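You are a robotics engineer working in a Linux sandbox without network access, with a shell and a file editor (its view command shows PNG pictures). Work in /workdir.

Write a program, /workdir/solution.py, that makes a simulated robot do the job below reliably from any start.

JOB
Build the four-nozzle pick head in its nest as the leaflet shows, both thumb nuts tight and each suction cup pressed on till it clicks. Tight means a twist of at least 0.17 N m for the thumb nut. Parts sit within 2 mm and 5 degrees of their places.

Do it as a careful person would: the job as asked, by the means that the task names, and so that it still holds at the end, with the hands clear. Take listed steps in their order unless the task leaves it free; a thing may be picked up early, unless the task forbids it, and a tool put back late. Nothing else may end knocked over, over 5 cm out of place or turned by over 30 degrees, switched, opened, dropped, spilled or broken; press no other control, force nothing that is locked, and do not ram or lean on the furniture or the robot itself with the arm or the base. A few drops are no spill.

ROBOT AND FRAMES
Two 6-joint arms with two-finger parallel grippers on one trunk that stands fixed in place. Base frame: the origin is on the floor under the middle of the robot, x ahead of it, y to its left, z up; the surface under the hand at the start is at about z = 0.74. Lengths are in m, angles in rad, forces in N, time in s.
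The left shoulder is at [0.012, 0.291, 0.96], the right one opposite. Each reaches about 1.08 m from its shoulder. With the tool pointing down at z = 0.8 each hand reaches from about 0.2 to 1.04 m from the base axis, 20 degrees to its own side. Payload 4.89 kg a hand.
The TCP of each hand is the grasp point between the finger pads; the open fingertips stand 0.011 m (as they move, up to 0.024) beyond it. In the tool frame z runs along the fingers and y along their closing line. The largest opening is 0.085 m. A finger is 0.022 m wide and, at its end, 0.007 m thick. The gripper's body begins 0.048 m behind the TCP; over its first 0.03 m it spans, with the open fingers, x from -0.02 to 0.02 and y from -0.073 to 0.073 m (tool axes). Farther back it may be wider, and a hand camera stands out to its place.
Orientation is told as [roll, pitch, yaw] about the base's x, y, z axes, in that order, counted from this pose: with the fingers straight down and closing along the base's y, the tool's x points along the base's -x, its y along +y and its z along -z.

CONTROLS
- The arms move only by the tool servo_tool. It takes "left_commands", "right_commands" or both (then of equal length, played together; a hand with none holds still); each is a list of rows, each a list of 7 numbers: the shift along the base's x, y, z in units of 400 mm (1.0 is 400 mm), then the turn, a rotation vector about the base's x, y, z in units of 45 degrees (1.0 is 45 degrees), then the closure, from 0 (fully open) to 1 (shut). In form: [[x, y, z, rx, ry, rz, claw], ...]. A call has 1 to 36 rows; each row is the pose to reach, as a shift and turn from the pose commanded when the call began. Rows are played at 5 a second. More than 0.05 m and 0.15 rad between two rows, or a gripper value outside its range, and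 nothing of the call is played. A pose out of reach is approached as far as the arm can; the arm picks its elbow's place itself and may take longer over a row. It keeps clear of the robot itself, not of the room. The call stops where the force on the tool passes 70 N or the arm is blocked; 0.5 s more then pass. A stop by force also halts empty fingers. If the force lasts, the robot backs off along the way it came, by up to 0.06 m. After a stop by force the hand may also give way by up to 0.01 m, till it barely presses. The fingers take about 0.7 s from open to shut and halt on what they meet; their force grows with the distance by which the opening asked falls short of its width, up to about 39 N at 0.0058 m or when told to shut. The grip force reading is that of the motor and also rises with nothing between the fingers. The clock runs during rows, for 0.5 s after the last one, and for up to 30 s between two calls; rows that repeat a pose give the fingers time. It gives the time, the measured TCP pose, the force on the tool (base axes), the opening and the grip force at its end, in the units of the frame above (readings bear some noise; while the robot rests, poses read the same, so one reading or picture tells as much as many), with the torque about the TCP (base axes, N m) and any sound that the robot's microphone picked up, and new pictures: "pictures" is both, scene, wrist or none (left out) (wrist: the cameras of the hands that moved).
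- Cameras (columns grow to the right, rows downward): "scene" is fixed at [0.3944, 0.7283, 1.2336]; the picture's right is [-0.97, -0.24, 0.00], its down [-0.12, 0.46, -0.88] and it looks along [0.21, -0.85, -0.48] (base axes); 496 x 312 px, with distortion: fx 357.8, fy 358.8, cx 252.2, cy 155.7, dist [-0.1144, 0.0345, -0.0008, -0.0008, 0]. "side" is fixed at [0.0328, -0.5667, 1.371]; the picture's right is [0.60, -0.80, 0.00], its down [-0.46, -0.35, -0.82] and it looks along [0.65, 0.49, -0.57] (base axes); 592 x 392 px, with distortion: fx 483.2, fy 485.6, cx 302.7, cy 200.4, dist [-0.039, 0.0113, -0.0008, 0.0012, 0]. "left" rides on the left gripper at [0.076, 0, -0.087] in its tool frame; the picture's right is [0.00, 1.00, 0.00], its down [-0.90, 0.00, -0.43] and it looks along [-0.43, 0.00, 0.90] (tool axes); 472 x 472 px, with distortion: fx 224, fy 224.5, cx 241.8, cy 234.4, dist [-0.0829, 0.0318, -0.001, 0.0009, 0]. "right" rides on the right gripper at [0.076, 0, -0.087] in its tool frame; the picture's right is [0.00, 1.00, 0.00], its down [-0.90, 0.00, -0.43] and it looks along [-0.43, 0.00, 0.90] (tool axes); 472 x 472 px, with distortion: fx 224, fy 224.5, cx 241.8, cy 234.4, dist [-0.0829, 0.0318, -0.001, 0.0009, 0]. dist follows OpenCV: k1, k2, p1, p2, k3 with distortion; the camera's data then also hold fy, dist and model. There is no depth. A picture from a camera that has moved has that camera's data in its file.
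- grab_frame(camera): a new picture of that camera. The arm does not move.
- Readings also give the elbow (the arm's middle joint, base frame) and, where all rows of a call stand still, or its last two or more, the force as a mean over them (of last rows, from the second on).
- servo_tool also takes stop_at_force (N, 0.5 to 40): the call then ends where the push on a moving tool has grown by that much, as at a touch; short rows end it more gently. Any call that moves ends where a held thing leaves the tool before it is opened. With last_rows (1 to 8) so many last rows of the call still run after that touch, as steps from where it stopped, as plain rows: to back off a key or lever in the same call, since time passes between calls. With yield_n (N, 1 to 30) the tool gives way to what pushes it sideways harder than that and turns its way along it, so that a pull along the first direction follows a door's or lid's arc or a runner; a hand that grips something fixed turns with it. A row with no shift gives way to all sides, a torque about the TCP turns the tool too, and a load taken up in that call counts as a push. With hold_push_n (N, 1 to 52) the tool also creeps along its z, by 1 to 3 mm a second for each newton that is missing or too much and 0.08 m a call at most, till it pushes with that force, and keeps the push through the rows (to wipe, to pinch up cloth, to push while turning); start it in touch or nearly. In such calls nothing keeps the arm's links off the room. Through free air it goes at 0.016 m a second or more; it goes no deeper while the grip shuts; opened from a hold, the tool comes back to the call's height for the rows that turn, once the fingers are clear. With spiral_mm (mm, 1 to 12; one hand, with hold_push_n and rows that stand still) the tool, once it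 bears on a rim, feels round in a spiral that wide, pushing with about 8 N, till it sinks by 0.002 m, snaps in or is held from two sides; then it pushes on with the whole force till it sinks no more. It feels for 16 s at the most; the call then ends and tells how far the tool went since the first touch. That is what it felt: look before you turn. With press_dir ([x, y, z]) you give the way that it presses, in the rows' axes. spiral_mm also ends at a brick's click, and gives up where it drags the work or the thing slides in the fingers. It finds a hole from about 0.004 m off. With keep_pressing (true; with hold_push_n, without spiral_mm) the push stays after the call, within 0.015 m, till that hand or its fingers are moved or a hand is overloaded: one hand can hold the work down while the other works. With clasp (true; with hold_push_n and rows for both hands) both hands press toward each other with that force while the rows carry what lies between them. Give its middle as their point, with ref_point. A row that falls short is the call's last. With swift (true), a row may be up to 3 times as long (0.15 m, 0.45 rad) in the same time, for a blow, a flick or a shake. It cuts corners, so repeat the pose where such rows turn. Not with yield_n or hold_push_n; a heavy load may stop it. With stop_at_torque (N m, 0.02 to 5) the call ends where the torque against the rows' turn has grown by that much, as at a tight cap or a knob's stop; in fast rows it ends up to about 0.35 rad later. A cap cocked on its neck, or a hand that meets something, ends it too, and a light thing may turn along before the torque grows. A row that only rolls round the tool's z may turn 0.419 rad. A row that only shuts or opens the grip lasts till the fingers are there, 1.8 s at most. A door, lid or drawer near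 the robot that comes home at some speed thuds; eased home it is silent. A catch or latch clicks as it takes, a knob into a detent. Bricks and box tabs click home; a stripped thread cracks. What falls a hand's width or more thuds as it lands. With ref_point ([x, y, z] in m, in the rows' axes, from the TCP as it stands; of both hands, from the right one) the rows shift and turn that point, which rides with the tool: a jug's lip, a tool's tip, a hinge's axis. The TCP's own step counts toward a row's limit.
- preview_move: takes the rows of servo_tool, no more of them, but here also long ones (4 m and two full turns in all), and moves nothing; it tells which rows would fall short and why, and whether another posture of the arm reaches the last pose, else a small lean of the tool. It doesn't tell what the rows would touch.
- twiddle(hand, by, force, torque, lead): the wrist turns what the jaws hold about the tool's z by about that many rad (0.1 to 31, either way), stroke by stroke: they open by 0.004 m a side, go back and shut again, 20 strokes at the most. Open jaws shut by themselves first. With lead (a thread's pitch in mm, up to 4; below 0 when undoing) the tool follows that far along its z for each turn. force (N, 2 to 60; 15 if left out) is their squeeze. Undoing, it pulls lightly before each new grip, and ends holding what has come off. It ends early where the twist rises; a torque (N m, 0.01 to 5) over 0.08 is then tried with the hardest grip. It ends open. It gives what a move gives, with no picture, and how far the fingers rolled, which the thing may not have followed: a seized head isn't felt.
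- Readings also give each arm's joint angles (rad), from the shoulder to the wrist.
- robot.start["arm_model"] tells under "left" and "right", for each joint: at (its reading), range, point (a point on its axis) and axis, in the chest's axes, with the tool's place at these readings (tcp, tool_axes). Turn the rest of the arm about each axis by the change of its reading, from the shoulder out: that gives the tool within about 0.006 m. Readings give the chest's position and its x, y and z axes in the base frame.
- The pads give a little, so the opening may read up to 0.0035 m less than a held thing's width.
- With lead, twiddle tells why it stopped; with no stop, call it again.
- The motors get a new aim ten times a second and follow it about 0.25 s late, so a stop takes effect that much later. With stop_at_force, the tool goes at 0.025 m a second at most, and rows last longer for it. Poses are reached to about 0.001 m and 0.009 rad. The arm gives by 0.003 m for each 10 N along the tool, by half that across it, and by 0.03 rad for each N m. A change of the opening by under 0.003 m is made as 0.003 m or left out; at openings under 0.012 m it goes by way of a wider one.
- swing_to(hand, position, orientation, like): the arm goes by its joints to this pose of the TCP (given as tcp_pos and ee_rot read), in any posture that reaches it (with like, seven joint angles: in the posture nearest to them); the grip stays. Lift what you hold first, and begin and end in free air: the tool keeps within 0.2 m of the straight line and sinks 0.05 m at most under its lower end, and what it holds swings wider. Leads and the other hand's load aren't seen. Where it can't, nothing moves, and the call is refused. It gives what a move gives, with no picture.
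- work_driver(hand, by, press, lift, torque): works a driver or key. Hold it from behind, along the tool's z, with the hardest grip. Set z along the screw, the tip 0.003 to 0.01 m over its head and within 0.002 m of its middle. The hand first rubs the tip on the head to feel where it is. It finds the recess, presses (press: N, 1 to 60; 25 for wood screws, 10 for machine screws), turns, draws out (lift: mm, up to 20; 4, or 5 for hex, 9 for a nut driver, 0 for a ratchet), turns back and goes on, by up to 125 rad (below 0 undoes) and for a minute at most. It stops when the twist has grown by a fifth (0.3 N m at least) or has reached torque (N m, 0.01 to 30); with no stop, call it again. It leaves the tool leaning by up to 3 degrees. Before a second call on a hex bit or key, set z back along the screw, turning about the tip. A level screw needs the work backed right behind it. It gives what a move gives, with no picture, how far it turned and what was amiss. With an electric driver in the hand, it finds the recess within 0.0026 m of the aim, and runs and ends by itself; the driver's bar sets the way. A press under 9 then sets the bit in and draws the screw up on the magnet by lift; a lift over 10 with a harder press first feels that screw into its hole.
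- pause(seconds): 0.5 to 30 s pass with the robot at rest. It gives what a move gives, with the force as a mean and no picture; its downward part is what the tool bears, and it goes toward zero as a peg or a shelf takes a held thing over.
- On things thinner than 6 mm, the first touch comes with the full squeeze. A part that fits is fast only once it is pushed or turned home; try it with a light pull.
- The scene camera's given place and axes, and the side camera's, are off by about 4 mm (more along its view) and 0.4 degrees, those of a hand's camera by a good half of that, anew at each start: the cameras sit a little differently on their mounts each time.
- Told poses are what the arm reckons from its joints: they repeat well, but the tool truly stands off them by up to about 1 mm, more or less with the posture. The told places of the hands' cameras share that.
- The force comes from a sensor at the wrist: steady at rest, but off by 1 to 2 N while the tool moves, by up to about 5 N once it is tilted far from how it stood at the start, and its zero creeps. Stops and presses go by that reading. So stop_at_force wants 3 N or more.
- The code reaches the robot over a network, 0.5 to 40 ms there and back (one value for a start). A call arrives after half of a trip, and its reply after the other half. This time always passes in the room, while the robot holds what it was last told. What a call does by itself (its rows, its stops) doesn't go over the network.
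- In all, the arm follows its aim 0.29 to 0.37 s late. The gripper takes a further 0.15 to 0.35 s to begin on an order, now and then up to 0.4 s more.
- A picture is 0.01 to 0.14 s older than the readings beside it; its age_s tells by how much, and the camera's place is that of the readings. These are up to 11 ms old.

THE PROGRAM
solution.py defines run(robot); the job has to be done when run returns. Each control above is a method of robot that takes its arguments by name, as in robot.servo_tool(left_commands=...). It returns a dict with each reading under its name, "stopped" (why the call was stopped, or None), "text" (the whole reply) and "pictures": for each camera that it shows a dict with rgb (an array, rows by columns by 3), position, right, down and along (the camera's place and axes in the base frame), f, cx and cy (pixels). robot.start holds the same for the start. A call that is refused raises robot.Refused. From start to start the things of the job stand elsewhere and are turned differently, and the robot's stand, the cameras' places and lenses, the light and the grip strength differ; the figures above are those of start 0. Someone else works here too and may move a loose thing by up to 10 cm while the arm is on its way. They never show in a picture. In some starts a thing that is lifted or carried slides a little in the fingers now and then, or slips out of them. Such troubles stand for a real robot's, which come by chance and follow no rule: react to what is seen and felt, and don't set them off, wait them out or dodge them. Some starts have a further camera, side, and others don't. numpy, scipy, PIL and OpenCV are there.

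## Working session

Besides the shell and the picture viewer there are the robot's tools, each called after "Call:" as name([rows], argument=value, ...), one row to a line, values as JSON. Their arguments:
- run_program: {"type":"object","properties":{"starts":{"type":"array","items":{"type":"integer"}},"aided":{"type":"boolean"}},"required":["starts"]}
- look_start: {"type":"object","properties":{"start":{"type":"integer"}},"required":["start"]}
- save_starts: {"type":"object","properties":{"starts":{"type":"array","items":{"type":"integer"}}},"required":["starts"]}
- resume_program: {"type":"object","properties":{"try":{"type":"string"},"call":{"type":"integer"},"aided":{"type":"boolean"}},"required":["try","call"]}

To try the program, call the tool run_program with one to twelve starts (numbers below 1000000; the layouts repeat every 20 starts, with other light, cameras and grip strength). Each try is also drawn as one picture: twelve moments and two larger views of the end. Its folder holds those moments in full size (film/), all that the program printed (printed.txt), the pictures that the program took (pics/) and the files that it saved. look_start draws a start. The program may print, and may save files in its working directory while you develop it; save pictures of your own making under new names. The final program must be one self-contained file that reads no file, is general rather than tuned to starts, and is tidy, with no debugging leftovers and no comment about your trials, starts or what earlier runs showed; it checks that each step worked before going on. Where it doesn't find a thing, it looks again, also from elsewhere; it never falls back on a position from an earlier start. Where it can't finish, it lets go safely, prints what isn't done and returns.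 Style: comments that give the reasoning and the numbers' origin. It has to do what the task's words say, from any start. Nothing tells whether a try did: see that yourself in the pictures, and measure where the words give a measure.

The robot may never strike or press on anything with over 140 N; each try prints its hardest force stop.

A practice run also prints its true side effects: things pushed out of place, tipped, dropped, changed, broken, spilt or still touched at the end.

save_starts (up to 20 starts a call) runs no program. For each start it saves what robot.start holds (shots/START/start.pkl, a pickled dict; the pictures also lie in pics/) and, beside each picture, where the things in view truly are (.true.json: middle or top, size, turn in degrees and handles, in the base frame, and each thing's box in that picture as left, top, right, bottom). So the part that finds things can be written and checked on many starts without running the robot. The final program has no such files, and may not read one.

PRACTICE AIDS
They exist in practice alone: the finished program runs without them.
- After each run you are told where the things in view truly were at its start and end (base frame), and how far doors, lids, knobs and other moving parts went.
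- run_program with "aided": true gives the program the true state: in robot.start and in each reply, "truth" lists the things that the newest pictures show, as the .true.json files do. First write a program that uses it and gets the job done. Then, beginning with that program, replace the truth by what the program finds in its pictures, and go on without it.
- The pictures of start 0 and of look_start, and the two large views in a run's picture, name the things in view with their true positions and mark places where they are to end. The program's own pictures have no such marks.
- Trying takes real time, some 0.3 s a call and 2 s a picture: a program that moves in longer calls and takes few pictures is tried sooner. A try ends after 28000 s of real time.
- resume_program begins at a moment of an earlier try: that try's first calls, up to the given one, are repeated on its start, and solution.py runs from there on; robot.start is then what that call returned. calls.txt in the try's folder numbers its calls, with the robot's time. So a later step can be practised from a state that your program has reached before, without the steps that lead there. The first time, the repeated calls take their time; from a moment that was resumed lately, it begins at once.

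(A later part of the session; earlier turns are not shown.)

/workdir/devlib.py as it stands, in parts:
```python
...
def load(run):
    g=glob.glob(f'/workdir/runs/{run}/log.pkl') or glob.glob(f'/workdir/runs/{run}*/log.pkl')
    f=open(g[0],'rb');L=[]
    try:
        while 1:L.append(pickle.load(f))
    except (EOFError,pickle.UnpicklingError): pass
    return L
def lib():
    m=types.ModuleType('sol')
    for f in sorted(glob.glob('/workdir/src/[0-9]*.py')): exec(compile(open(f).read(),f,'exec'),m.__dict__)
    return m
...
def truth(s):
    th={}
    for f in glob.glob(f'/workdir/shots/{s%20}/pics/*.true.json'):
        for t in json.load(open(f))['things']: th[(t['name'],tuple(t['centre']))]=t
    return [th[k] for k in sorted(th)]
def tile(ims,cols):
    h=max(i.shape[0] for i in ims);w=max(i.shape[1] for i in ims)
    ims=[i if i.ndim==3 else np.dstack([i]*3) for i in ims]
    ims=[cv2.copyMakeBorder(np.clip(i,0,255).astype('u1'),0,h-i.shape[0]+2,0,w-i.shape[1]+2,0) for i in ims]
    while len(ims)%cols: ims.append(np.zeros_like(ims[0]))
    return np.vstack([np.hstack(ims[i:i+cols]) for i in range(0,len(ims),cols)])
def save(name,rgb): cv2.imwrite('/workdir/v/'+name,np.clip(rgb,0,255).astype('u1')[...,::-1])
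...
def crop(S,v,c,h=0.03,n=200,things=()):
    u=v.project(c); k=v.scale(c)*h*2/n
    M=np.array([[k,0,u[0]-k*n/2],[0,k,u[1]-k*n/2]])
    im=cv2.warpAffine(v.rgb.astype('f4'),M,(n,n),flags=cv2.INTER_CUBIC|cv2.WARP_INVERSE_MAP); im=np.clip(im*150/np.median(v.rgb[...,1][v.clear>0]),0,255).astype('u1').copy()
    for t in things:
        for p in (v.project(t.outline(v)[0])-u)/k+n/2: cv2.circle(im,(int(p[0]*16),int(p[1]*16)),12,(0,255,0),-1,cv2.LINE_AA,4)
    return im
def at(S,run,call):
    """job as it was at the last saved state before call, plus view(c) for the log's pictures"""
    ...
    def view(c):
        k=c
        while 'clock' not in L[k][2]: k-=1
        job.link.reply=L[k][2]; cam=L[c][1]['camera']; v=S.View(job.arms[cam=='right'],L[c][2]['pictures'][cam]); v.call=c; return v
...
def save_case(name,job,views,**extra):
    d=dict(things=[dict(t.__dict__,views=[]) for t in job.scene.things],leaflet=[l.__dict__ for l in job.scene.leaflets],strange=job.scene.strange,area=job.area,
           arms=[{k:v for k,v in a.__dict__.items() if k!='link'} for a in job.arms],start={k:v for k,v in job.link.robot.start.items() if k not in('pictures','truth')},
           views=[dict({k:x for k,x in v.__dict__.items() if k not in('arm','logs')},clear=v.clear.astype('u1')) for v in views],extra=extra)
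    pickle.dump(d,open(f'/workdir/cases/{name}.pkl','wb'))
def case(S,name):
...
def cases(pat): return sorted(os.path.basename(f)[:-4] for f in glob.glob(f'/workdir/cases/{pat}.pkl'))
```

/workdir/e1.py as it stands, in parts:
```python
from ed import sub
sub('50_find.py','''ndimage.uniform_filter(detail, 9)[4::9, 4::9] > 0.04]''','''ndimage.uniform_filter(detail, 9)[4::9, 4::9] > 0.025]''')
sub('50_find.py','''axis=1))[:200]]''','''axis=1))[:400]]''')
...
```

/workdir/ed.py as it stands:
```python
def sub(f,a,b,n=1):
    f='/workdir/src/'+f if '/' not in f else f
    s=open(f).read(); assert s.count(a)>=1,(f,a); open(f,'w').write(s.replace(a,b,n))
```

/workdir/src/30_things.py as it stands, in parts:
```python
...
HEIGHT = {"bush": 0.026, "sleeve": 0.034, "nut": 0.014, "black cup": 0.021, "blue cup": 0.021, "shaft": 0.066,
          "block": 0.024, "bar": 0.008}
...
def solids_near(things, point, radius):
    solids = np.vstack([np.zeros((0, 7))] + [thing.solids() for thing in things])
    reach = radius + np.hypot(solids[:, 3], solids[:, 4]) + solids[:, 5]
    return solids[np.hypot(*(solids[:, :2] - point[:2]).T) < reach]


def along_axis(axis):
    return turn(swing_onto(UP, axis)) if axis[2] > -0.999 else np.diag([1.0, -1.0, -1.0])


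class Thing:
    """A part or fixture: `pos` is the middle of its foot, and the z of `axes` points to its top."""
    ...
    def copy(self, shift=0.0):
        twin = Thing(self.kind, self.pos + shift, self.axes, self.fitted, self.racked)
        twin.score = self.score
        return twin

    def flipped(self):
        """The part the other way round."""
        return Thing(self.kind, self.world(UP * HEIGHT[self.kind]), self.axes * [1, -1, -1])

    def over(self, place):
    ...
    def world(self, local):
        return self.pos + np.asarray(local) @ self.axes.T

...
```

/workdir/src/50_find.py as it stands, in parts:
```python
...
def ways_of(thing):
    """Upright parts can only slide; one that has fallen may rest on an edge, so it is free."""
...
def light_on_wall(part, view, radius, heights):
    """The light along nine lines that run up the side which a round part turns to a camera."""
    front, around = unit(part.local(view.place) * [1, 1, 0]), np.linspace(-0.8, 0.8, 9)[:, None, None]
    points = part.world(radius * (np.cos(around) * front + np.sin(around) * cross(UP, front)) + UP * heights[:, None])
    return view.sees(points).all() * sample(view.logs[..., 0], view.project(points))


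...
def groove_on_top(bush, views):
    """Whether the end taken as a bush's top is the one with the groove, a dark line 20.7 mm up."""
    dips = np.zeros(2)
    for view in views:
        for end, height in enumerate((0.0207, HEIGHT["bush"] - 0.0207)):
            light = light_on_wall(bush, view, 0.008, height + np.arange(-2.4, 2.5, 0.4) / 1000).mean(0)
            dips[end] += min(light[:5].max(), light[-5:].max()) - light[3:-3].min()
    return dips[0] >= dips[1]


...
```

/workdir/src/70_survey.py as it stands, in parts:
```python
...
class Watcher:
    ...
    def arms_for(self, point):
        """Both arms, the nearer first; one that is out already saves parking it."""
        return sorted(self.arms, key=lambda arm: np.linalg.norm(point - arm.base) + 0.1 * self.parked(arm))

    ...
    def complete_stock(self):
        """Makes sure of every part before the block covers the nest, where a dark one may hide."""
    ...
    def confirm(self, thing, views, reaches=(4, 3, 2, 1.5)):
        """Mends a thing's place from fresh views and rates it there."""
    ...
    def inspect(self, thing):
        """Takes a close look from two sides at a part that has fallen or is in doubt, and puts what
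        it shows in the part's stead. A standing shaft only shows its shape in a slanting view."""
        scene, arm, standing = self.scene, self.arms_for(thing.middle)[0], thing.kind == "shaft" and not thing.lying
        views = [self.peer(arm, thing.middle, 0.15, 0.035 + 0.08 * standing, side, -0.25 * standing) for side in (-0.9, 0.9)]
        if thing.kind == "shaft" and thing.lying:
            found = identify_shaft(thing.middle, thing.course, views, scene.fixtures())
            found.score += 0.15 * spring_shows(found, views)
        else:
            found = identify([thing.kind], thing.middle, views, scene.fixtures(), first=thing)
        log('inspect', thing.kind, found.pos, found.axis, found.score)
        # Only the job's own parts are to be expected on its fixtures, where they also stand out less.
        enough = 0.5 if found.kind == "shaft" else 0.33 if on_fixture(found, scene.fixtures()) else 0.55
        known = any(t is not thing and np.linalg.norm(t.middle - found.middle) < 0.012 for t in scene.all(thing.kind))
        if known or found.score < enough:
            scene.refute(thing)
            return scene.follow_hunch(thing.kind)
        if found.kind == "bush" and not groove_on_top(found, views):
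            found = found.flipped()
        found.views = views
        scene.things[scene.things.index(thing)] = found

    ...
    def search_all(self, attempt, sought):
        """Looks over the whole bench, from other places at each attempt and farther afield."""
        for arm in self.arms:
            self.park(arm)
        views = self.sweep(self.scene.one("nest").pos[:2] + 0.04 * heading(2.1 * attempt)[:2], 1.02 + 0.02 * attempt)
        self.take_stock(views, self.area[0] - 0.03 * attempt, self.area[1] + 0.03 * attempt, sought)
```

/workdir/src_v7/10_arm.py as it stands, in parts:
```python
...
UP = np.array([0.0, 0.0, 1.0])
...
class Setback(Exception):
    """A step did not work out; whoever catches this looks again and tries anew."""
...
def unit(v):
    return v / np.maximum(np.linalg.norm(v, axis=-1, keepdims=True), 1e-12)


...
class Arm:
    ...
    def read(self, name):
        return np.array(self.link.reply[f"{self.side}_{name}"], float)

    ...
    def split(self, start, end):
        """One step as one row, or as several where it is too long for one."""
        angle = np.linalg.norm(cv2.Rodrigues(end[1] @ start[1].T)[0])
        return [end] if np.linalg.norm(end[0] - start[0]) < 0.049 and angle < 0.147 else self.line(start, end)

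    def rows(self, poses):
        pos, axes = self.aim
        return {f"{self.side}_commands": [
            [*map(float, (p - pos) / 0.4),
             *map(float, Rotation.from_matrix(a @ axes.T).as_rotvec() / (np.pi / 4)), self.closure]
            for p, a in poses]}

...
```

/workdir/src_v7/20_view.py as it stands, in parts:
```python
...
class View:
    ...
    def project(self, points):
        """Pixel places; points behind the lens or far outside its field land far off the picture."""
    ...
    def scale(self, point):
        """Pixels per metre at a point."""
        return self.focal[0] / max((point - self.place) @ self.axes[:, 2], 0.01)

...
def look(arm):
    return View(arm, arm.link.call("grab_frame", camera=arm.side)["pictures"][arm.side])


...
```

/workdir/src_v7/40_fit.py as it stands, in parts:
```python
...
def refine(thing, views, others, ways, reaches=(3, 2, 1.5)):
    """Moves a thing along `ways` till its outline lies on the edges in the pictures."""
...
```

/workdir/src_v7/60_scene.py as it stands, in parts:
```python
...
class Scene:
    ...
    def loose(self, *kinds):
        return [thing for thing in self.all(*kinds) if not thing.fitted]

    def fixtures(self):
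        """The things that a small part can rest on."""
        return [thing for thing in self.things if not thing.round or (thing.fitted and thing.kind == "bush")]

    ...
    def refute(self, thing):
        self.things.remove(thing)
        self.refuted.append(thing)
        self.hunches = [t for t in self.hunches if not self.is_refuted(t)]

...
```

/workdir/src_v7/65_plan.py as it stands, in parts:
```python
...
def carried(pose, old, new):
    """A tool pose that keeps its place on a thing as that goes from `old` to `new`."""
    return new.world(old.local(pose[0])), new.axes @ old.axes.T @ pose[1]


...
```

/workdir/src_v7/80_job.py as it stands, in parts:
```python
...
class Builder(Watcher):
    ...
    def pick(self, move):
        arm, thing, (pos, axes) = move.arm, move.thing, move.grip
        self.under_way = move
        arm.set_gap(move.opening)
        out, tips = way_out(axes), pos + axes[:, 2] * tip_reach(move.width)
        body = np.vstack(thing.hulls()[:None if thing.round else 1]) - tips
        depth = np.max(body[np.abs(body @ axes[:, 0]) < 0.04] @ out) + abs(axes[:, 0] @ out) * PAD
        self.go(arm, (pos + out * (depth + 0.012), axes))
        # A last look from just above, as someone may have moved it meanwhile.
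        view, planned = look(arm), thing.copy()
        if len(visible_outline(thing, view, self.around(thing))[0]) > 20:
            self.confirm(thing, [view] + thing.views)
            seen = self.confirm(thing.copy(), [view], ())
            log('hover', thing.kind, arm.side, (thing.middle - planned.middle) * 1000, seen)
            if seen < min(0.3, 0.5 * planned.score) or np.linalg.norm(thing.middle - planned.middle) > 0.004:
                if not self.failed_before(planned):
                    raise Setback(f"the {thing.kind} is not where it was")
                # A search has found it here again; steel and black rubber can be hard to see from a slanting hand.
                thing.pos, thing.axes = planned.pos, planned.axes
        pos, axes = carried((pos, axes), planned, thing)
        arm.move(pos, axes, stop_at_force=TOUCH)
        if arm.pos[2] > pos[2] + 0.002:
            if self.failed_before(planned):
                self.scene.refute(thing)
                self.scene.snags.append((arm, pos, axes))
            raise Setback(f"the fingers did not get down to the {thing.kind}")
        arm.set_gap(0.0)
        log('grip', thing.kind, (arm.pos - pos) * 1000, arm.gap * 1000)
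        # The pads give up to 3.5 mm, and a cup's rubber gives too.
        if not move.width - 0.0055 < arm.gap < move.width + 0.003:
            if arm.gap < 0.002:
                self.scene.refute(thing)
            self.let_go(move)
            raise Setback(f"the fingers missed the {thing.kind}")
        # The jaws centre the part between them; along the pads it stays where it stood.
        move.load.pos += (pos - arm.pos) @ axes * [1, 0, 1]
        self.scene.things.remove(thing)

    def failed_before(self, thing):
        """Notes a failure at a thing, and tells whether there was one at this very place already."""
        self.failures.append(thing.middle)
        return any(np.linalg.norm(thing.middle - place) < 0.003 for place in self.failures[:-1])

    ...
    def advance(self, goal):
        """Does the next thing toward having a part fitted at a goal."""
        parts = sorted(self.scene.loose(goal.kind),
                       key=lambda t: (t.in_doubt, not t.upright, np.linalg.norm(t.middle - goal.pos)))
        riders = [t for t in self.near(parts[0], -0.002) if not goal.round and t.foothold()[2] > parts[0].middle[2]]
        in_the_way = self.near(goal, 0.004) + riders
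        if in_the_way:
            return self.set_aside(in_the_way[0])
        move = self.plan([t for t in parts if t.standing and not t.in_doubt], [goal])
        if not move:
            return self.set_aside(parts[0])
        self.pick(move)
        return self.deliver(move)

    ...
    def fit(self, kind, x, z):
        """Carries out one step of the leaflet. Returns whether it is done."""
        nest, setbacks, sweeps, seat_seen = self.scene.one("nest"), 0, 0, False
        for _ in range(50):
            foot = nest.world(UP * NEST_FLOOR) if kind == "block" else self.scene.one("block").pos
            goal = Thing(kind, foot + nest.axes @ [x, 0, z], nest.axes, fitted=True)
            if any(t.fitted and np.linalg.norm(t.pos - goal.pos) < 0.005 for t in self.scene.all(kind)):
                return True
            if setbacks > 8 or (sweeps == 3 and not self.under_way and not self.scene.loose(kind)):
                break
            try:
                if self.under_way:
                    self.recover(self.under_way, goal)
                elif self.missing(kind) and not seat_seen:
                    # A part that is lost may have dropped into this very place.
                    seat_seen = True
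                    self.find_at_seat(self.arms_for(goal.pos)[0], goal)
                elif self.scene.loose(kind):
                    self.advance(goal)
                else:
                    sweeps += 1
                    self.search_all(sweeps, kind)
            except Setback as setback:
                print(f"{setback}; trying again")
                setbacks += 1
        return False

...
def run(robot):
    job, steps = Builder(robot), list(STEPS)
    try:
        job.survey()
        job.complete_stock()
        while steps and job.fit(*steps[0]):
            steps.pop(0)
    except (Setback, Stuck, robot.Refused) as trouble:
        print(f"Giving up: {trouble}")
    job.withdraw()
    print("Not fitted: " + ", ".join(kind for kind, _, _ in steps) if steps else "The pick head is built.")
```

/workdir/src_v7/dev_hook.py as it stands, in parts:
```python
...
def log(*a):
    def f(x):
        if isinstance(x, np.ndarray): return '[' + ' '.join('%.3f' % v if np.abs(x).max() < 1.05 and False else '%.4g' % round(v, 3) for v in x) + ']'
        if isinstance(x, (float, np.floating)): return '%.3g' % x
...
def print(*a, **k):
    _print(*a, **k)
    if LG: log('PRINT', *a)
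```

```bash
cd /workdir && cat > e2.py <<'E'
from ed import sub
sub('70_survey.py','''        it shows in the part's stead. A standing shaft only shows its shape in a slanting view."""
        scene, arm, standing = self.scene, self.arms_for(thing.middle)[0], thing.kind == "shaft" and not thing.lying
''','''        it shows in the part's stead. One that stands only shows its shape in a slanting view."""
        scene, arm, standing = self.scene, self.arms_for(thing.middle)[0], not thing.lying
''')
sub('70_survey.py','''        """Looks over the whole bench, from other places at each attempt and farther afield."""
''','''        """Looks over the whole bench, from other places at each attempt and farther afield. The second
        attempt also allows that something was ruled out wrongly."""
        if attempt == 2:
            self.scene.refuted.clear()
''')
sub('80_job.py','''        view, planned = look(arm), thing.copy()
        if len(''','''        view, planned, seen = look(arm), thing.copy(), 0.0
        if len(''')
sub('80_job.py','''            if arm.gap < 0.002:
                self.scene.refute(thing)
''','''            if arm.gap < 0.002 and (seen < 0.45 or self.failed_before(planned)):
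                self.scene.refute(thing)
''')
sub('80_job.py','''        """Does the next thing toward having a part fitted at a goal."""
''','''        """Does the next thing toward having a part fitted at a goal."""
        if goal.kind == "block":
            self.complete_stock()
''')
sub('80_job.py','''        job.complete_stock()
''','')
E
python3 e2.py; grep -n "complete_stock" -r src/
```

```text
src/80_job.py:281:            self.complete_stock()
src/70_survey.py:101:    def complete_stock(self):
```

```bash
cd /workdir && cat > e2.py <<'E'
from ed import sub
sub('80_job.py','''        if goal.kind == "block":
            self.complete_stock()
        parts''','''        parts''')
sub('80_job.py','''            try:
                if self.under_way:
''','''            try:
                if kind == "block" and not self.under_way:
                    self.complete_stock()
                if self.under_way:
''')
E
python3 e2.py; cat > t58.py <<'E'
from devlib import *
import re
S=lib()
# groove check on recorded inspections of lying bushes: the logged axis is the fit before any flip; the ASIDE line gives the axis used
for f in sorted(glob.glob('runs/02[0-7]*/dev.txt')):
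    ls=open(f).read().split('\n'); run=f.split('/')[1]
    for i,l in enumerate(ls):
        m=re.match(r'#(\d+) \d+s ASIDE bush \[(.*?)\] \[(.*?)\]',l)
        if m and 'inspect bush' in ls[i-1]:
            c=int(m[1]); p,a=np.array(m[2].split(),float),np.array(m[3].split(),float)
            job,views,L=at(S,run,c); vs=views(c-5,c)[-2:]; del L
            t=S.Thing('bush',p,S.along_axis(S.unit(a))); S.refine(t,vs,np.zeros((0,7)),S.FLAT)
            d=[]
            for b in (t,t.flipped()):
                x=0
                for v in vs:
                    light=S.light_on_wall(b,v,0.008,0.0207+np.arange(-2.4,2.5,0.4)/1000).mean(0); x+=min(light[:5].max(),light[-5:].max())-light[3:-3].min()
                d.append(round(float(x),2))
            print(run[9:],S.groove_on_top(t,vs),d,end=' | ')
E
python3 t58.py
```

```text
1102 True [0.04, 0.01] | 1115 True [0.07, 0.01] | 1115 True [0.02, 0.0] | 2001 True [0.24, 0.01] | 2001 True [0.06, 0.01] | 2001 False [0.01, 0.02] | 2008 True [0.14, 0.0] | 2008 True [0.11, 0.01] | 2010 True [0.12, 0.01] | 2010 True [0.12, 0.0] | 3001 True [0.14, 0.01] | 3001 True [0.12, 0.01] | 3001 True [0.18, 0.01] | 3001 True [0.1, 0.0] | 3001 True [0.12, 0.0] | 1104 True [0.11, 0.0] | 1104 True [0.1, 0.01] | 1104 True [0.25, 0.01] | 1109 True [0.09, 0.02] | 1109 True [0.07, 0.0] | 1109 True [0.1, 0.01] | 1126 True [0.03, 0.01] | 1126 True [0.12, 0.01] | 1126 True [0.15, 0.02] | 2023 True [0.18, 0.0] | 3034 True [0.16, 0.0] | 3038 True [0.18, 0.02] | 1143 True [0.12, 0.0] | 1143 True [0.14, 0.0] | 1143 True [0.09, 0.02] | 1143 True [0.17, 0.0] | 1143 True [0.19, 0.01] | 1148 True [0.11, 0.01] | 1148 True [0.1, 0.01] | 2023 True [0.17, 0.0] | 2040 True [0.13, 0.01] | 2040 True [0.18, 0.01] | 2040 True [0.13, 0.01] | 2040 True [0.12, 0.01] | 2055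 True [0.1, 0.01] | 
```

```bash
cd /workdir && cat > t59.py <<'E'
from devlib import *
import re
S=lib(); ims=[]; n=0
for f in sorted(glob.glob('runs/0[12]*/dev.txt')):
    ls=open(f).read().split('\n'); run=f.split('/')[1]
    for i,l in enumerate(ls):
        m=re.match(r'#(\d+) \d+s ASIDE bush \[(.*?)\] \[(.*?)\]',l)
        if m and 'inspect bush' in ls[i-1]:
            c=int(m[1]); p,a=np.array(m[2].split(),float),np.array(m[3].split(),float)
            try: job,views,L=at(S,run,c); vs=views(c-5,c)[-2:]; del L
            except Exception: continue
            t=S.Thing('bush',p,S.along_axis(S.unit(a))); S.refine(t,vs,S.solids_near(job.scene.fixtures(),t.middle,.1),S.ways_of(t))
            save_case('bu_%s_%d'%(run.replace('_start','_'),c),job,vs,pos=t.pos,axes=t.axes)
            d=[]
            for b in (t,t.flipped()):
                x=0
                for v in vs:
                    light=S.light_on_wall(b,v,0.008,0.0207+np.arange(-2.4,2.5,0.4)/1000).mean(0); x+=min(light[:5].max(),light[-5:].max())-light[3:-3].min()
                d.append(round(float(x),2))
            n+=1
            if d[0]-d[1]<.055:
                print(run,c,d,t.axis)
                for v in vs:
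                    im=crop(S,v,t.middle,0.02,250); cv2.putText(im,'%s %d %s'%(run[9:],c,d),(2,12),0,0.4,(255,255,0),1)
                    u=v.project(t.middle); k=v.scale(t.middle)*.04/250; q=(v.project(t.world(S.UP*.03))-u)/k+125; cv2.circle(im,tuple(map(int,q)),4,(255,0,0),-1); ims.append(im)
print(n); save('a.png',tile(ims,6))
E
python3 t59.py
```

```text
014_start35 101 [0.05, 0.0] [ 0.1154 -0.9928 -0.0317]
016_start108 109 [0.05, 0.01] [-0.1813  0.9828 -0.0339]
019_start108 137 [0.06, 0.01] [-0.1881  0.981  -0.0479]
020_start1102 112 [0.01, 0.02] [-0.8515  0.5189 -0.0754]
020_start1115 154 [0.02, 0.0] [0. 0. 1.]
020_start2001 201 [0.01, 0.02] [-0.7854 -0.6177 -0.0402]
024_start1126 135 [0.03, 0.01] [-0.9372 -0.338  -0.0862]
68
```

View /workdir/v/a.png

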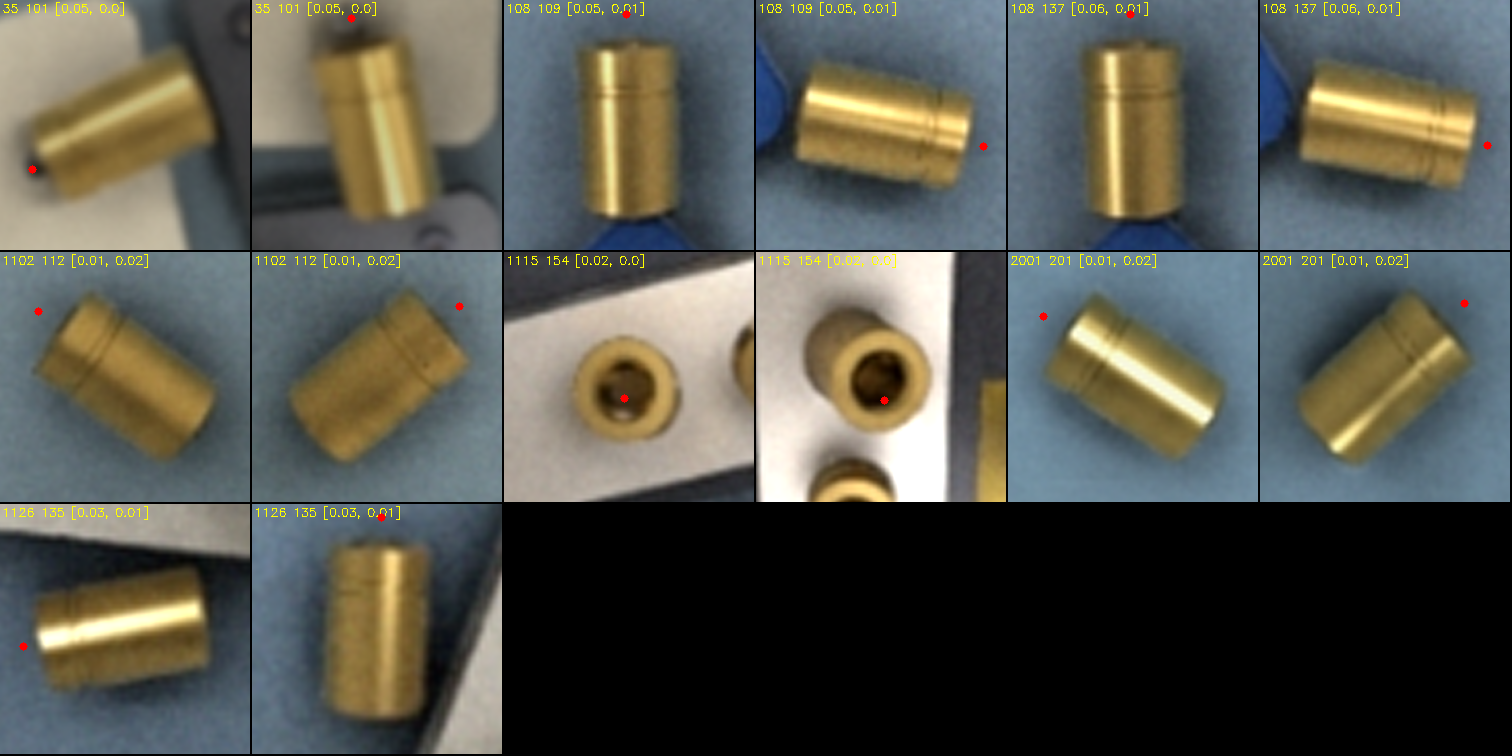

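```bash
cd /workdir && cat > t60.py <<'E'
from devlib import *
from scipy import ndimage
S=lib(); H=np.arange(0.5,25.6,0.25); rows=[]; P=[]
for n in cases('bu_*'):
    job,vs,e=case(S,n); t=S.Thing('bush',e['pos'],e['axes'])
    if abs(t.axis[2])>.9: continue
    pr=[S.light_on_wall(t,v,0.008,H/1000) for v in vs]; P.append((n,pr))
    for p in pr:
        m=p.mean(0); rows.append(m-ndimage.gaussian_filter1d(m,5,mode='nearest'))
pickle.dump(P,open('v/prof.pkl','wb'))
im=np.clip(128+np.array(rows)*2500,0,255); save('a.png',np.dstack([cv2.resize(im,None,fx=6,fy=6,interpolation=0)]*3))
def meas(pr,lo,hi,s1,s2,mode):
    d=np.zeros(2)
    for p in pr:
        m=p.mean(0); 
        for k,q in enumerate((m,m[::-1])):
            b=(ndimage.gaussian_filter1d(q,s1,mode='nearest')-ndimage.gaussian_filter1d(q,s2,mode='nearest'))[(H>=lo)&(H<=hi)]
            d[k]+=b.std() if mode==0 else -b.min() if mode==1 else np.ptp(b)
    return d
for lo,hi in ((17.5,22),(18,22.5),(18,23),(18.5,22)):
  for s1,s2 in ((.5,2),(1,3),(1,4)):
    for mode in (0,1,2):
        r=sorted((lambda d:round(float(d[0]/d[1]),1))(meas(pr,lo,hi,s1,s2,mode)) for n,pr in P); print(lo,hi,s1,s2,mode,r[:7],r[len(r)//2])
E
python3 t60.py
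```

```text
17.5 22 0.5 2 0 [2.2, 2.7, 3.0, 3.7, 4.3, 4.6, 4.8] 8.8
17.5 22 0.5 2 1 [2.4, 3.5, 4.0, 4.5, 5.3, 5.5, 6.2] 12.1
17.5 22 0.5 2 2 [2.3, 2.7, 2.9, 3.4, 3.9, 4.4, 4.6] 8.5
17.5 22 1 3 0 [2.0, 2.5, 3.6, 3.8, 4.0, 4.1, 4.2] 9.5
17.5 22 1 3 1 [1.8, 3.3, 4.5, 5.8, 6.0, 6.0, 6.5] 13.5
17.5 22 1 3 2 [2.2, 2.6, 3.3, 4.1, 4.5, 4.6, 4.8] 9.4
17.5 22 1 4 0 [1.9, 2.5, 3.2, 3.7, 3.7, 4.2, 4.5] 9.3
17.5 22 1 4 1 [1.7, 3.3, 5.0, 5.4, 5.7, 6.0, 6.3] 13.1
17.5 22 1 4 2 [2.2, 2.6, 3.7, 3.8, 4.1, 4.4, 4.8] 9.1
18 22.5 0.5 2 0 [2.3, 2.8, 2.8, 3.8, 4.0, 4.3, 4.7] 8.7
18 22.5 0.5 2 1 [2.4, 3.1, 4.0, 4.5, 4.5, 5.3, 5.8] 12.3
18 22.5 0.5 2 2 [2.4, 2.5, 3.1, 3.4, 4.1, 4.2, 4.4] 8.7
18 22.5 1 3 0 [2.1, 2.5, 3.3, 3.4, 3.6, 4.1, 4.2] 10.4
18 22.5 1 3 1 [1.8, 3.3, 3.5, 5.5, 5.8, 5.8, 6.0] 13.5
18 22.5 1 3 2 [2.1, 2.7, 2.9, 3.9, 4.1, 4.2, 4.4] 9.8
18 22.5 1 4 0 [1.9, 2.5, 3.0, 3.5, 3.8, 3.9, 4.4] 9.2
18 22.5 1 4 1 [1.7, 3.3, 4.6, 5.4, 5.7, 5.7, 6.0] 13.3
18 22.5 1 4 2 [1.9, 2.6, 3.2, 3.5, 3.6, 3.6, 3.9] 8.9
18 23 0.5 2 0 [2.1, 2.3, 2.6, 3.6, 3.9, 4.0, 4.1] 8.1
18 23 0.5 2 1 [2.0, 2.4, 3.8, 4.4, 4.5, 5.3, 5.8] 11.7
18 23 0.5 2 2 [2.0, 2.0, 3.1, 3.3, 3.5, 3.9, 4.1] 8.0
18 23 1 3 0 [1.7, 2.4, 2.7, 3.1, 3.3, 3.4, 3.7] 9.0
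18 23 1 3 1 [1.8, 2.7, 3.2, 5.5, 5.8, 5.8, 6.0] 12.9
18 23 1 3 2 [1.6, 2.1, 2.4, 2.7, 3.2, 3.8, 3.9] 8.0
18 23 1 4 0 [1.6, 2.1, 2.5, 2.9, 3.0, 3.0, 3.5] 7.2
18 23 1 4 1 [1.7, 3.3, 3.8, 5.4, 5.7, 5.7, 6.0] 12.8
18 23 1 4 2 [1.4, 1.5, 2.3, 2.5, 2.7, 2.9, 3.5] 6.5
18.5 22 0.5 2 0 [2.4, 2.7, 2.8, 3.7, 3.7, 4.4, 4.6] 9.5
18.5 22 0.5 2 1 [2.4, 4.0, 4.0, 4.5, 5.3, 5.8, 6.4] 12.6
18.5 22 0.5 2 2 [2.5, 2.6, 3.0, 3.3, 4.0, 4.1, 4.5] 8.9
18.5 22 1 3 0 [2.1, 2.3, 3.1, 3.6, 3.6, 3.8, 4.2] 10.5
18.5 22 1 3 1 [1.8, 3.3, 5.1, 5.8, 6.0, 6.5, 6.5] 14.0
18.5 22 1 3 2 [2.3, 2.4, 3.0, 3.9, 4.0, 4.1, 4.7] 9.7
18.5 22 1 4 0 [2.0, 2.4, 2.9, 3.4, 3.9, 3.9, 4.1] 10.5
18.5 22 1 4 1 [-175.2, 1.7, 3.3, 5.4, 5.7, 5.7, 6.0] 13.7
18.5 22 1 4 2 [2.3, 2.4, 3.3, 3.6, 3.9, 4.1, 4.3] 10.1
```

View /workdir/v/a.png

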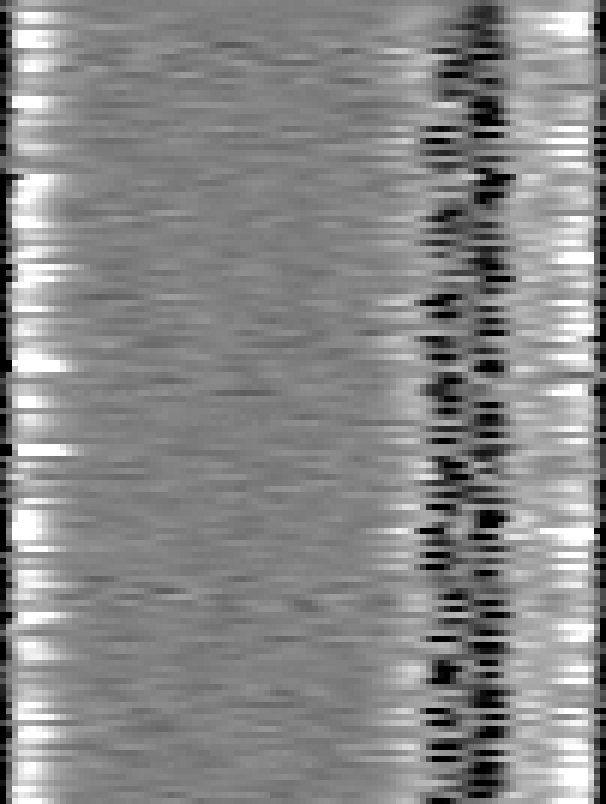

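```bash
cd /workdir && cat > e2.py <<'E'
from ed import sub
sub('50_find.py','''    """Whether the end taken as a bush's top is the one with the groove, a dark line 20.7 mm up."""
    dips = np.zeros(2)
    for view in views:
        for end, height in enumerate((0.0207, HEIGHT["bush"] - 0.0207)):
            light = light_on_wall(bush, view, 0.008, height + np.arange(-2.4, 2.5, 0.4) / 1000).mean(0)
            dips[end] += min(light[:5].max(), light[-5:].max()) - light[3:-3].min()
    return dips[0] >= dips[1]
''','''    """Whether the end taken as a bush's top is the one with the groove, whose edges are dark lines
    19 and 21 mm up."""
    heights = np.linspace(0, HEIGHT["bush"], 105)
    light = np.array([light_on_wall(bush, view, 0.008, heights).mean(0) for view in views])
    dips, groove = ndimage.gaussian_filter1d(light, 2) - light, np.abs(heights - 0.020) < 0.002
    return dips[:, groove].max(1).sum() >= dips[:, groove[::-1]].max(1).sum()
''')
E
python3 e2.py; python3 - <<'E'
from devlib import *
S=lib(); ok=0;n=0
for c in cases('bu_*'):
    job,vs,e=case(S,c); t=S.Thing('bush',e['pos'],e['axes']); n+=1
    r=S.groove_on_top(t,vs) and not S.groove_on_top(t.flipped(),vs); ok+=r
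    if not r: print(c,t.axis)
print(ok,n)
E
```

```text
bu_020_1115_154 [0. 0. 1.]
67 68
```

```bash
cd /workdir && cat > t61.py <<'E'
from devlib import *
import re,sys
from scipy import ndimage
S=lib(); out=[]; H=np.linspace(0,.026,105); G=np.abs(H-.02)<.002
for k,f in enumerate(sorted(glob.glob('runs/01[4-9]*/dev.txt')+glob.glob('runs/02[0-7]*/dev.txt'))):
    if k%2!=int(sys.argv[1]): continue
    ls=open(f).read().split('\n'); run=f.split('/')[1]; cs=[]
    for i,l in enumerate(ls):
        m=re.match(r'#(\d+) \d+s hover bush',l)
        if m and ('STEP' in ls[i-1] or 'SLIDE' in ls[i-1] and 'STEP' in ls[i-2]) and 'bush' in ls[i-1]: cs.append(int(m[1]))
    if not cs: continue
    L0=load(run); import devlib; devlib.load=lambda r:L0
    for c in cs:
        try: job,views,L=devlib.at(S,run,c)
        except Exception as e: continue
        v=views(c,c)[0]; t=min(job.scene.loose('bush'),key=lambda t:np.linalg.norm((t.pos-v.tool_pos)[:2]))
        job.confirm(t,[v]); light=S.light_on_wall(t,v,.008,H).mean(0); d=ndimage.gaussian_filter1d(light,2)-light
        out.append((run,c,d[G].max(),d[G[::-1]].max(),crop(S,v,t.middle,.02,150)))
pickle.dump(out,open('v/gr%s.pkl'%sys.argv[1],'wb'))
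E
(python3 t61.py 0 & python3 t61.py 1; wait); python3 - <<'E'
from devlib import *
o=pickle.load(open('v/gr0.pkl','rb'))+pickle.load(open('v/gr1.pkl','rb'))
print(len(o),sorted({int(r[0].split('start')[1])%20 for r in o}))
a=np.array([r[2:4] for r in o]); print(np.percentile(a,[0,5,25,50,75,95,100],axis=0))
o.sort(key=lambda r:r[2]-r[3]); ims=[]
for r in o[:30]:
    im=r[4].copy(); cv2.putText(im,'%s %d'%(r[0][9:],r[1]),(2,10),0,.35,(255,255,0),1); cv2.putText(im,'%.3f %.3f'%r[2:4],(2,145),0,.35,(255,255,0),1); ims.append(im)
save('a.png',tile(ims,10))
E
```

```text
221 [0, 1, 2, 3, 4, 5, 6, 7, 8, 9, 10, 11, 12, 13, 14, 15, 16, 17, 18, 19]
[[-0.0022 -0.    ]
 [ 0.0002  0.0005]
 [ 0.0014  0.0015]
 [ 0.0028  0.002 ]
 [ 0.0047  0.0028]
 [ 0.0082  0.0045]
 [ 0.034   0.0106]]
```

View /workdir/v/a.png

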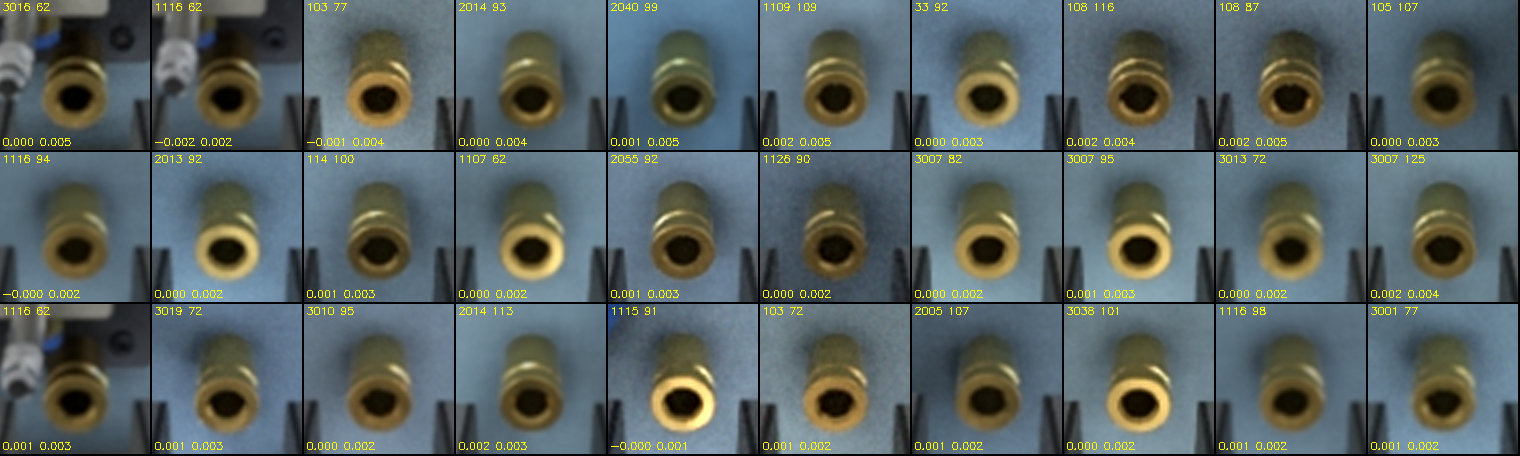

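```bash
cd /workdir && sed -i 's/d=ndimage.gaussian_filter1d(light,2)-light/d=np.abs(ndimage.gaussian_filter1d(light,2)-light)/; s/d\[G\].max(),d\[G\[::-1\]\].max()/np.sqrt((d[G]**2).mean()),np.sqrt((d[G[::-1]]**2).mean())/' t61.py && (python3 t61.py 0 & python3 t61.py 1; wait); python3 - <<'E'
from devlib import *
o=pickle.load(open('v/gr0.pkl','rb'))+pickle.load(open('v/gr1.pkl','rb'))
a=np.array([r[2:4] for r in o]); print(np.percentile(a,[0,5,25,50,75,95,100],axis=0)); print(np.sort(a[:,0]/(a[:,1]+1e-9))[:30])
o.sort(key=lambda r:r[2]/(r[3]+1e-9)); ims=[]
for r in o[:20]:
    im=r[4].copy(); cv2.putText(im,'%s %d'%(r[0][9:],r[1]),(2,10),0,.35,(255,255,0),1); cv2.putText(im,'%.4f %.4f'%r[2:4],(2,145),0,.35,(255,255,0),1); ims.append(im)
save('a.png',tile(ims,10))
E
```

```text
[[0.0001 0.0001]
 [0.0035 0.0004]
 [0.0048 0.0007]
 [0.007  0.0009]
 [0.0095 0.0012]
 [0.0139 0.0019]
 [0.0375 0.0061]]
[0.7845 1.3274 2.3064 2.6851 2.7261 2.9338 2.9774 3.1237 3.176  3.2669 3.3012 3.3318 3.4544 3.6418 3.7779 3.8891 3.9092 3.9244 3.9844 4.0245 4.0466 4.0585 4.0795 4.1154
 4.1783 4.1865 4.1886 4.1931 4.211  4.2736]
```

View /workdir/v/a.png

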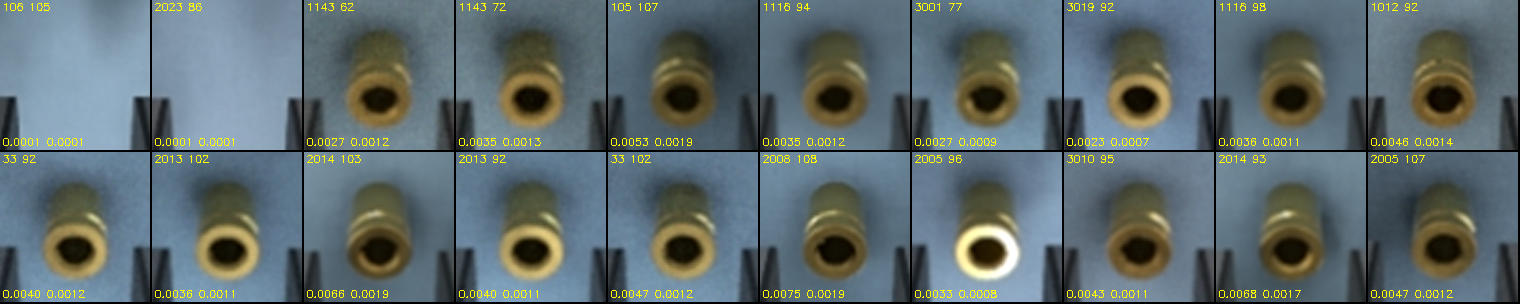

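```bash
cd /workdir && cat > e2.py <<'E'
from ed import sub
sub('50_find.py','''    """Whether the end taken as a bush's top is the one with the groove, whose edges are dark lines
    19 and 21 mm up."""''','''    """Whether the end taken as a bush's top is the one with the groove, whose edges show as dark or
    bright lines 19 and 21 mm up."""''')
sub('50_find.py','''    dips, groove = ndimage.gaussian_filter1d(light, 2) - light, np.abs(heights - 0.020) < 0.002
    return dips[:, groove].max(1).sum() >= dips[:, groove[::-1]].max(1).sum()
''','''    lines, groove = light - ndimage.gaussian_filter1d(light, 2), np.abs(heights - 0.020) < 0.002
    return lines[:, groove].std(1).sum() >= lines[:, groove[::-1]].std(1).sum()
''')
sub('30_things.py','''        return Thing(self.kind, self.world(UP * HEIGHT[self.kind]), self.axes * [1, -1, -1])
''','''        twin = self.copy(self.axis * HEIGHT[self.kind])
        twin.axes = self.axes * [1, -1, -1]
        return twin
''')
sub('80_job.py','''        pos, axes = carried((pos, axes), planned, thing)
''','''        if thing.kind == "bush" and not thing.views and not groove_on_top(thing, [view]):
            self.under_way = None
            self.inspect(thing)
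            raise Setback("the bush may stand on its head")
        pos, axes = carried((pos, axes), planned, thing)
''')
E
python3 e2.py; python3 - <<'E'
from devlib import *
S=lib(); ok=0;n=0
for c in cases('bu_*'):
    job,vs,e=case(S,c); t=S.Thing('bush',e['pos'],e['axes']); n+=1
    r=S.groove_on_top(t,vs) and not S.groove_on_top(t.flipped(),vs); ok+=r
    if not r: print(c,t.axis)
print(ok,n)
for s in range(20): print(s,[ (t['name'][:5],t['centre'][2]) for t in truth(s) if t['name']=='guide bush' and abs(t['centre'][2]-.753)>.002],end=';')
E
cat > exp13.py <<'E'
_g = groove_on_top; lied = []
def groove_on_top(b, v):
    r = _g(b, v); log('groove', b.axis, r, len(v))
    if b.lying and not lied:
        lied.append(1); return not r
    return r
E
cat main_dev.py >> exp13.py; echo "del STEPS[5:]" >> exp13.py; ./build.sh exp13.py
```

```text
68 68
0 [('guide', 0.761), ('guide', 0.758), ('guide', 0.758)];1 [('guide', 0.758), ('guide', 0.748)];2 [];3 [('guide', 0.748)];4 [('guide', 0.748), ('guide', 0.763)];5 [('guide', 0.763)];6 [('guide', 0.748)];7 [('guide', 0.761)];8 [('guide', 0.748)];9 [];10 [];11 [];12 [('guide', 0.763)];13 [];14 [('guide', 0.758)];15 [('guide', 0.758)];16 [('guide', 0.763)];17 [];18 [];19 [];
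```

Call:
run_program(starts=[4066,4028])

```text
start 4066: the program ran to its end; ended at 392 s after 195 calls; force stops 0; side effects: none; picture: runs/029_start4066/film.png
truly, at the start (base frame, m): manifold block middle [0.73, 0.006, 0.777], turned -89.0 degrees; guide bush middle [0.57, 0.098, 0.748], turned -87.0 degrees; nozzle shaft middle [0.661, 0.247, 0.777], turned -87.0 degrees; guide bush middle [0.523, 0.045, 0.753], turned -90.0 degrees; nozzle shaft middle [0.664, 0.205, 0.777], turned -87.0 degrees; guide bush middle [0.5, -0.075, 0.753], turned -24.0 degrees; nozzle shaft middle [0.666, 0.163, 0.777], turned -87.0 degrees; guide bush middle [0.741, 0.208, 0.753], turned -165.0 degrees; nozzle shaft middle [0.668, 0.121, 0.777], turned -87.0 degrees; spacer sleeve middle [0.596, -0.285, 0.767], turned -49.0 degrees; spacer sleeve middle [0.662, -0.218, 0.757], turned -127.0 degrees; keeper bar middle [0.523, 0.185, 0.744], turned 98.0 degrees; suction cup middle [0.451, -0.118, 0.751], turned -96.0 degrees; suction cup middle [0.529, 0.007, 0.751], turned -96.0 degrees; suction cup middle [0.492, -0.116, 0.751], turned -128.0 degrees; suction cup middle [0.432, -0.169, 0.751], turned -47.0 degrees
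truly, at the end (base frame, m): manifold block middle [0.605, -0.06, 0.787], turned -90.0 degrees; guide bush middle [0.606, -0.1, 0.773], turned -102.0 degrees; nozzle shaft middle [0.661, 0.247, 0.777], turned -87.0 degrees; guide bush middle [0.606, -0.021, 0.773], turned -91.0 degrees; nozzle shaft middle [0.664, 0.205, 0.777], turned -87.0 degrees; guide bush middle [0.605, -0.047, 0.773], turned -24.0 degrees; nozzle shaft middle [0.666, 0.163, 0.777], turned -87.0 degrees; guide bush middle [0.605, -0.074, 0.773], turned -166.0 degrees; nozzle shaft middle [0.668, 0.121, 0.777], turned -87.0 degrees; spacer sleeve middle [0.596, -0.285, 0.767], turned -49.0 degrees; spacer sleeve middle [0.662, -0.218, 0.757], turned -127.0 degrees; keeper bar middle [0.523, 0.185, 0.744], turned 98.0 degrees; suction cup middle [0.451, -0.118, 0.751], turned -96.0 degrees; suction cup middle [0.529, 0.007, 0.751], turned -96.0 degrees; suction cup middle [0.492, -0.116, 0.751], turned -128.0 degrees; suction cup middle [0.432, -0.169, 0.751], turned -47.0 degrees
the right hand was stopped: stopped in row 6 (right hand): the held thing left the tool; the commanded pose is now the measured one; trying again
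the bush may stand on its head; trying again
The pick head is built.

start 4028: the program ran to its end; ended at 297 s after 167 calls; force stops 0; side effects: none; picture: runs/029_start4028/film.png
truly, at the start (base frame, m): manifold block middle [0.773, -0.149, 0.777], turned 111.0 degrees; guide bush middle [0.527, 0.163, 0.748], turned 11.0 degrees; nozzle shaft middle [0.63, 0.341, 0.777], turned -94.0 degrees; guide bush middle [0.765, 0.08, 0.753], turned -100.0 degrees; nozzle shaft middle [0.627, 0.3, 0.777], turned -94.0 degrees; guide bush middle [0.589, 0.424, 0.753], turned 59.0 degrees; nozzle shaft middle [0.624, 0.258, 0.777], turned -94.0 degrees; guide bush middle [0.737, 0.191, 0.753], turned -110.0 degrees; nozzle shaft middle [0.622, 0.216, 0.777], turned -94.0 degrees; spacer sleeve middle [0.528, -0.18, 0.757], turned 2.0 degrees; spacer sleeve middle [0.516, 0.008, 0.757], turned -134.0 degrees; keeper bar middle [0.49, 0.074, 0.744], turned -126.0 degrees; suction cup middle [0.774, -0.352, 0.751], turned -88.0 degrees; suction cup middle [0.505, -0.079, 0.751], turned -105.0 degrees; suction cup middle [0.504, 0.093, 0.759], turned -172.0 degrees; suction cup middle [0.654, -0.223, 0.76], turned -56.0 degrees
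truly, at the end (base frame, m): manifold block middle [0.655, 0.04, 0.787], turned 90.0 degrees; guide bush middle [0.656, 0.001, 0.773], turned -87.0 degrees; nozzle shaft middle [0.63, 0.341, 0.777], turned -94.0 degrees; guide bush middle [0.656, 0.079, 0.773], turned -100.0 degrees; nozzle shaft middle [0.627, 0.3, 0.777], turned -94.0 degrees; guide bush middle [0.655, 0.027, 0.773], turned 58.0 degrees; nozzle shaft middle [0.624, 0.258, 0.777], turned -94.0 degrees; guide bush middle [0.656, 0.053, 0.773], turned -109.0 degrees; nozzle shaft middle [0.622, 0.216, 0.777], turned -94.0 degrees; spacer sleeve middle [0.528, -0.18, 0.757], turned 2.0 degrees; spacer sleeve middle [0.516, 0.008, 0.757], turned -134.0 degrees; keeper bar middle [0.49, 0.074, 0.744], turned -126.0 degrees; suction cup middle [0.774, -0.352, 0.751], turned -88.0 degrees; suction cup middle [0.505, -0.079, 0.751], turned -105.0 degrees; suction cup middle [0.504, 0.093, 0.759], turned -172.0 degrees; suction cup middle [0.654, -0.223, 0.76], turned -56.0 degrees
the bush may stand on its head; trying again
The pick head is built.
```

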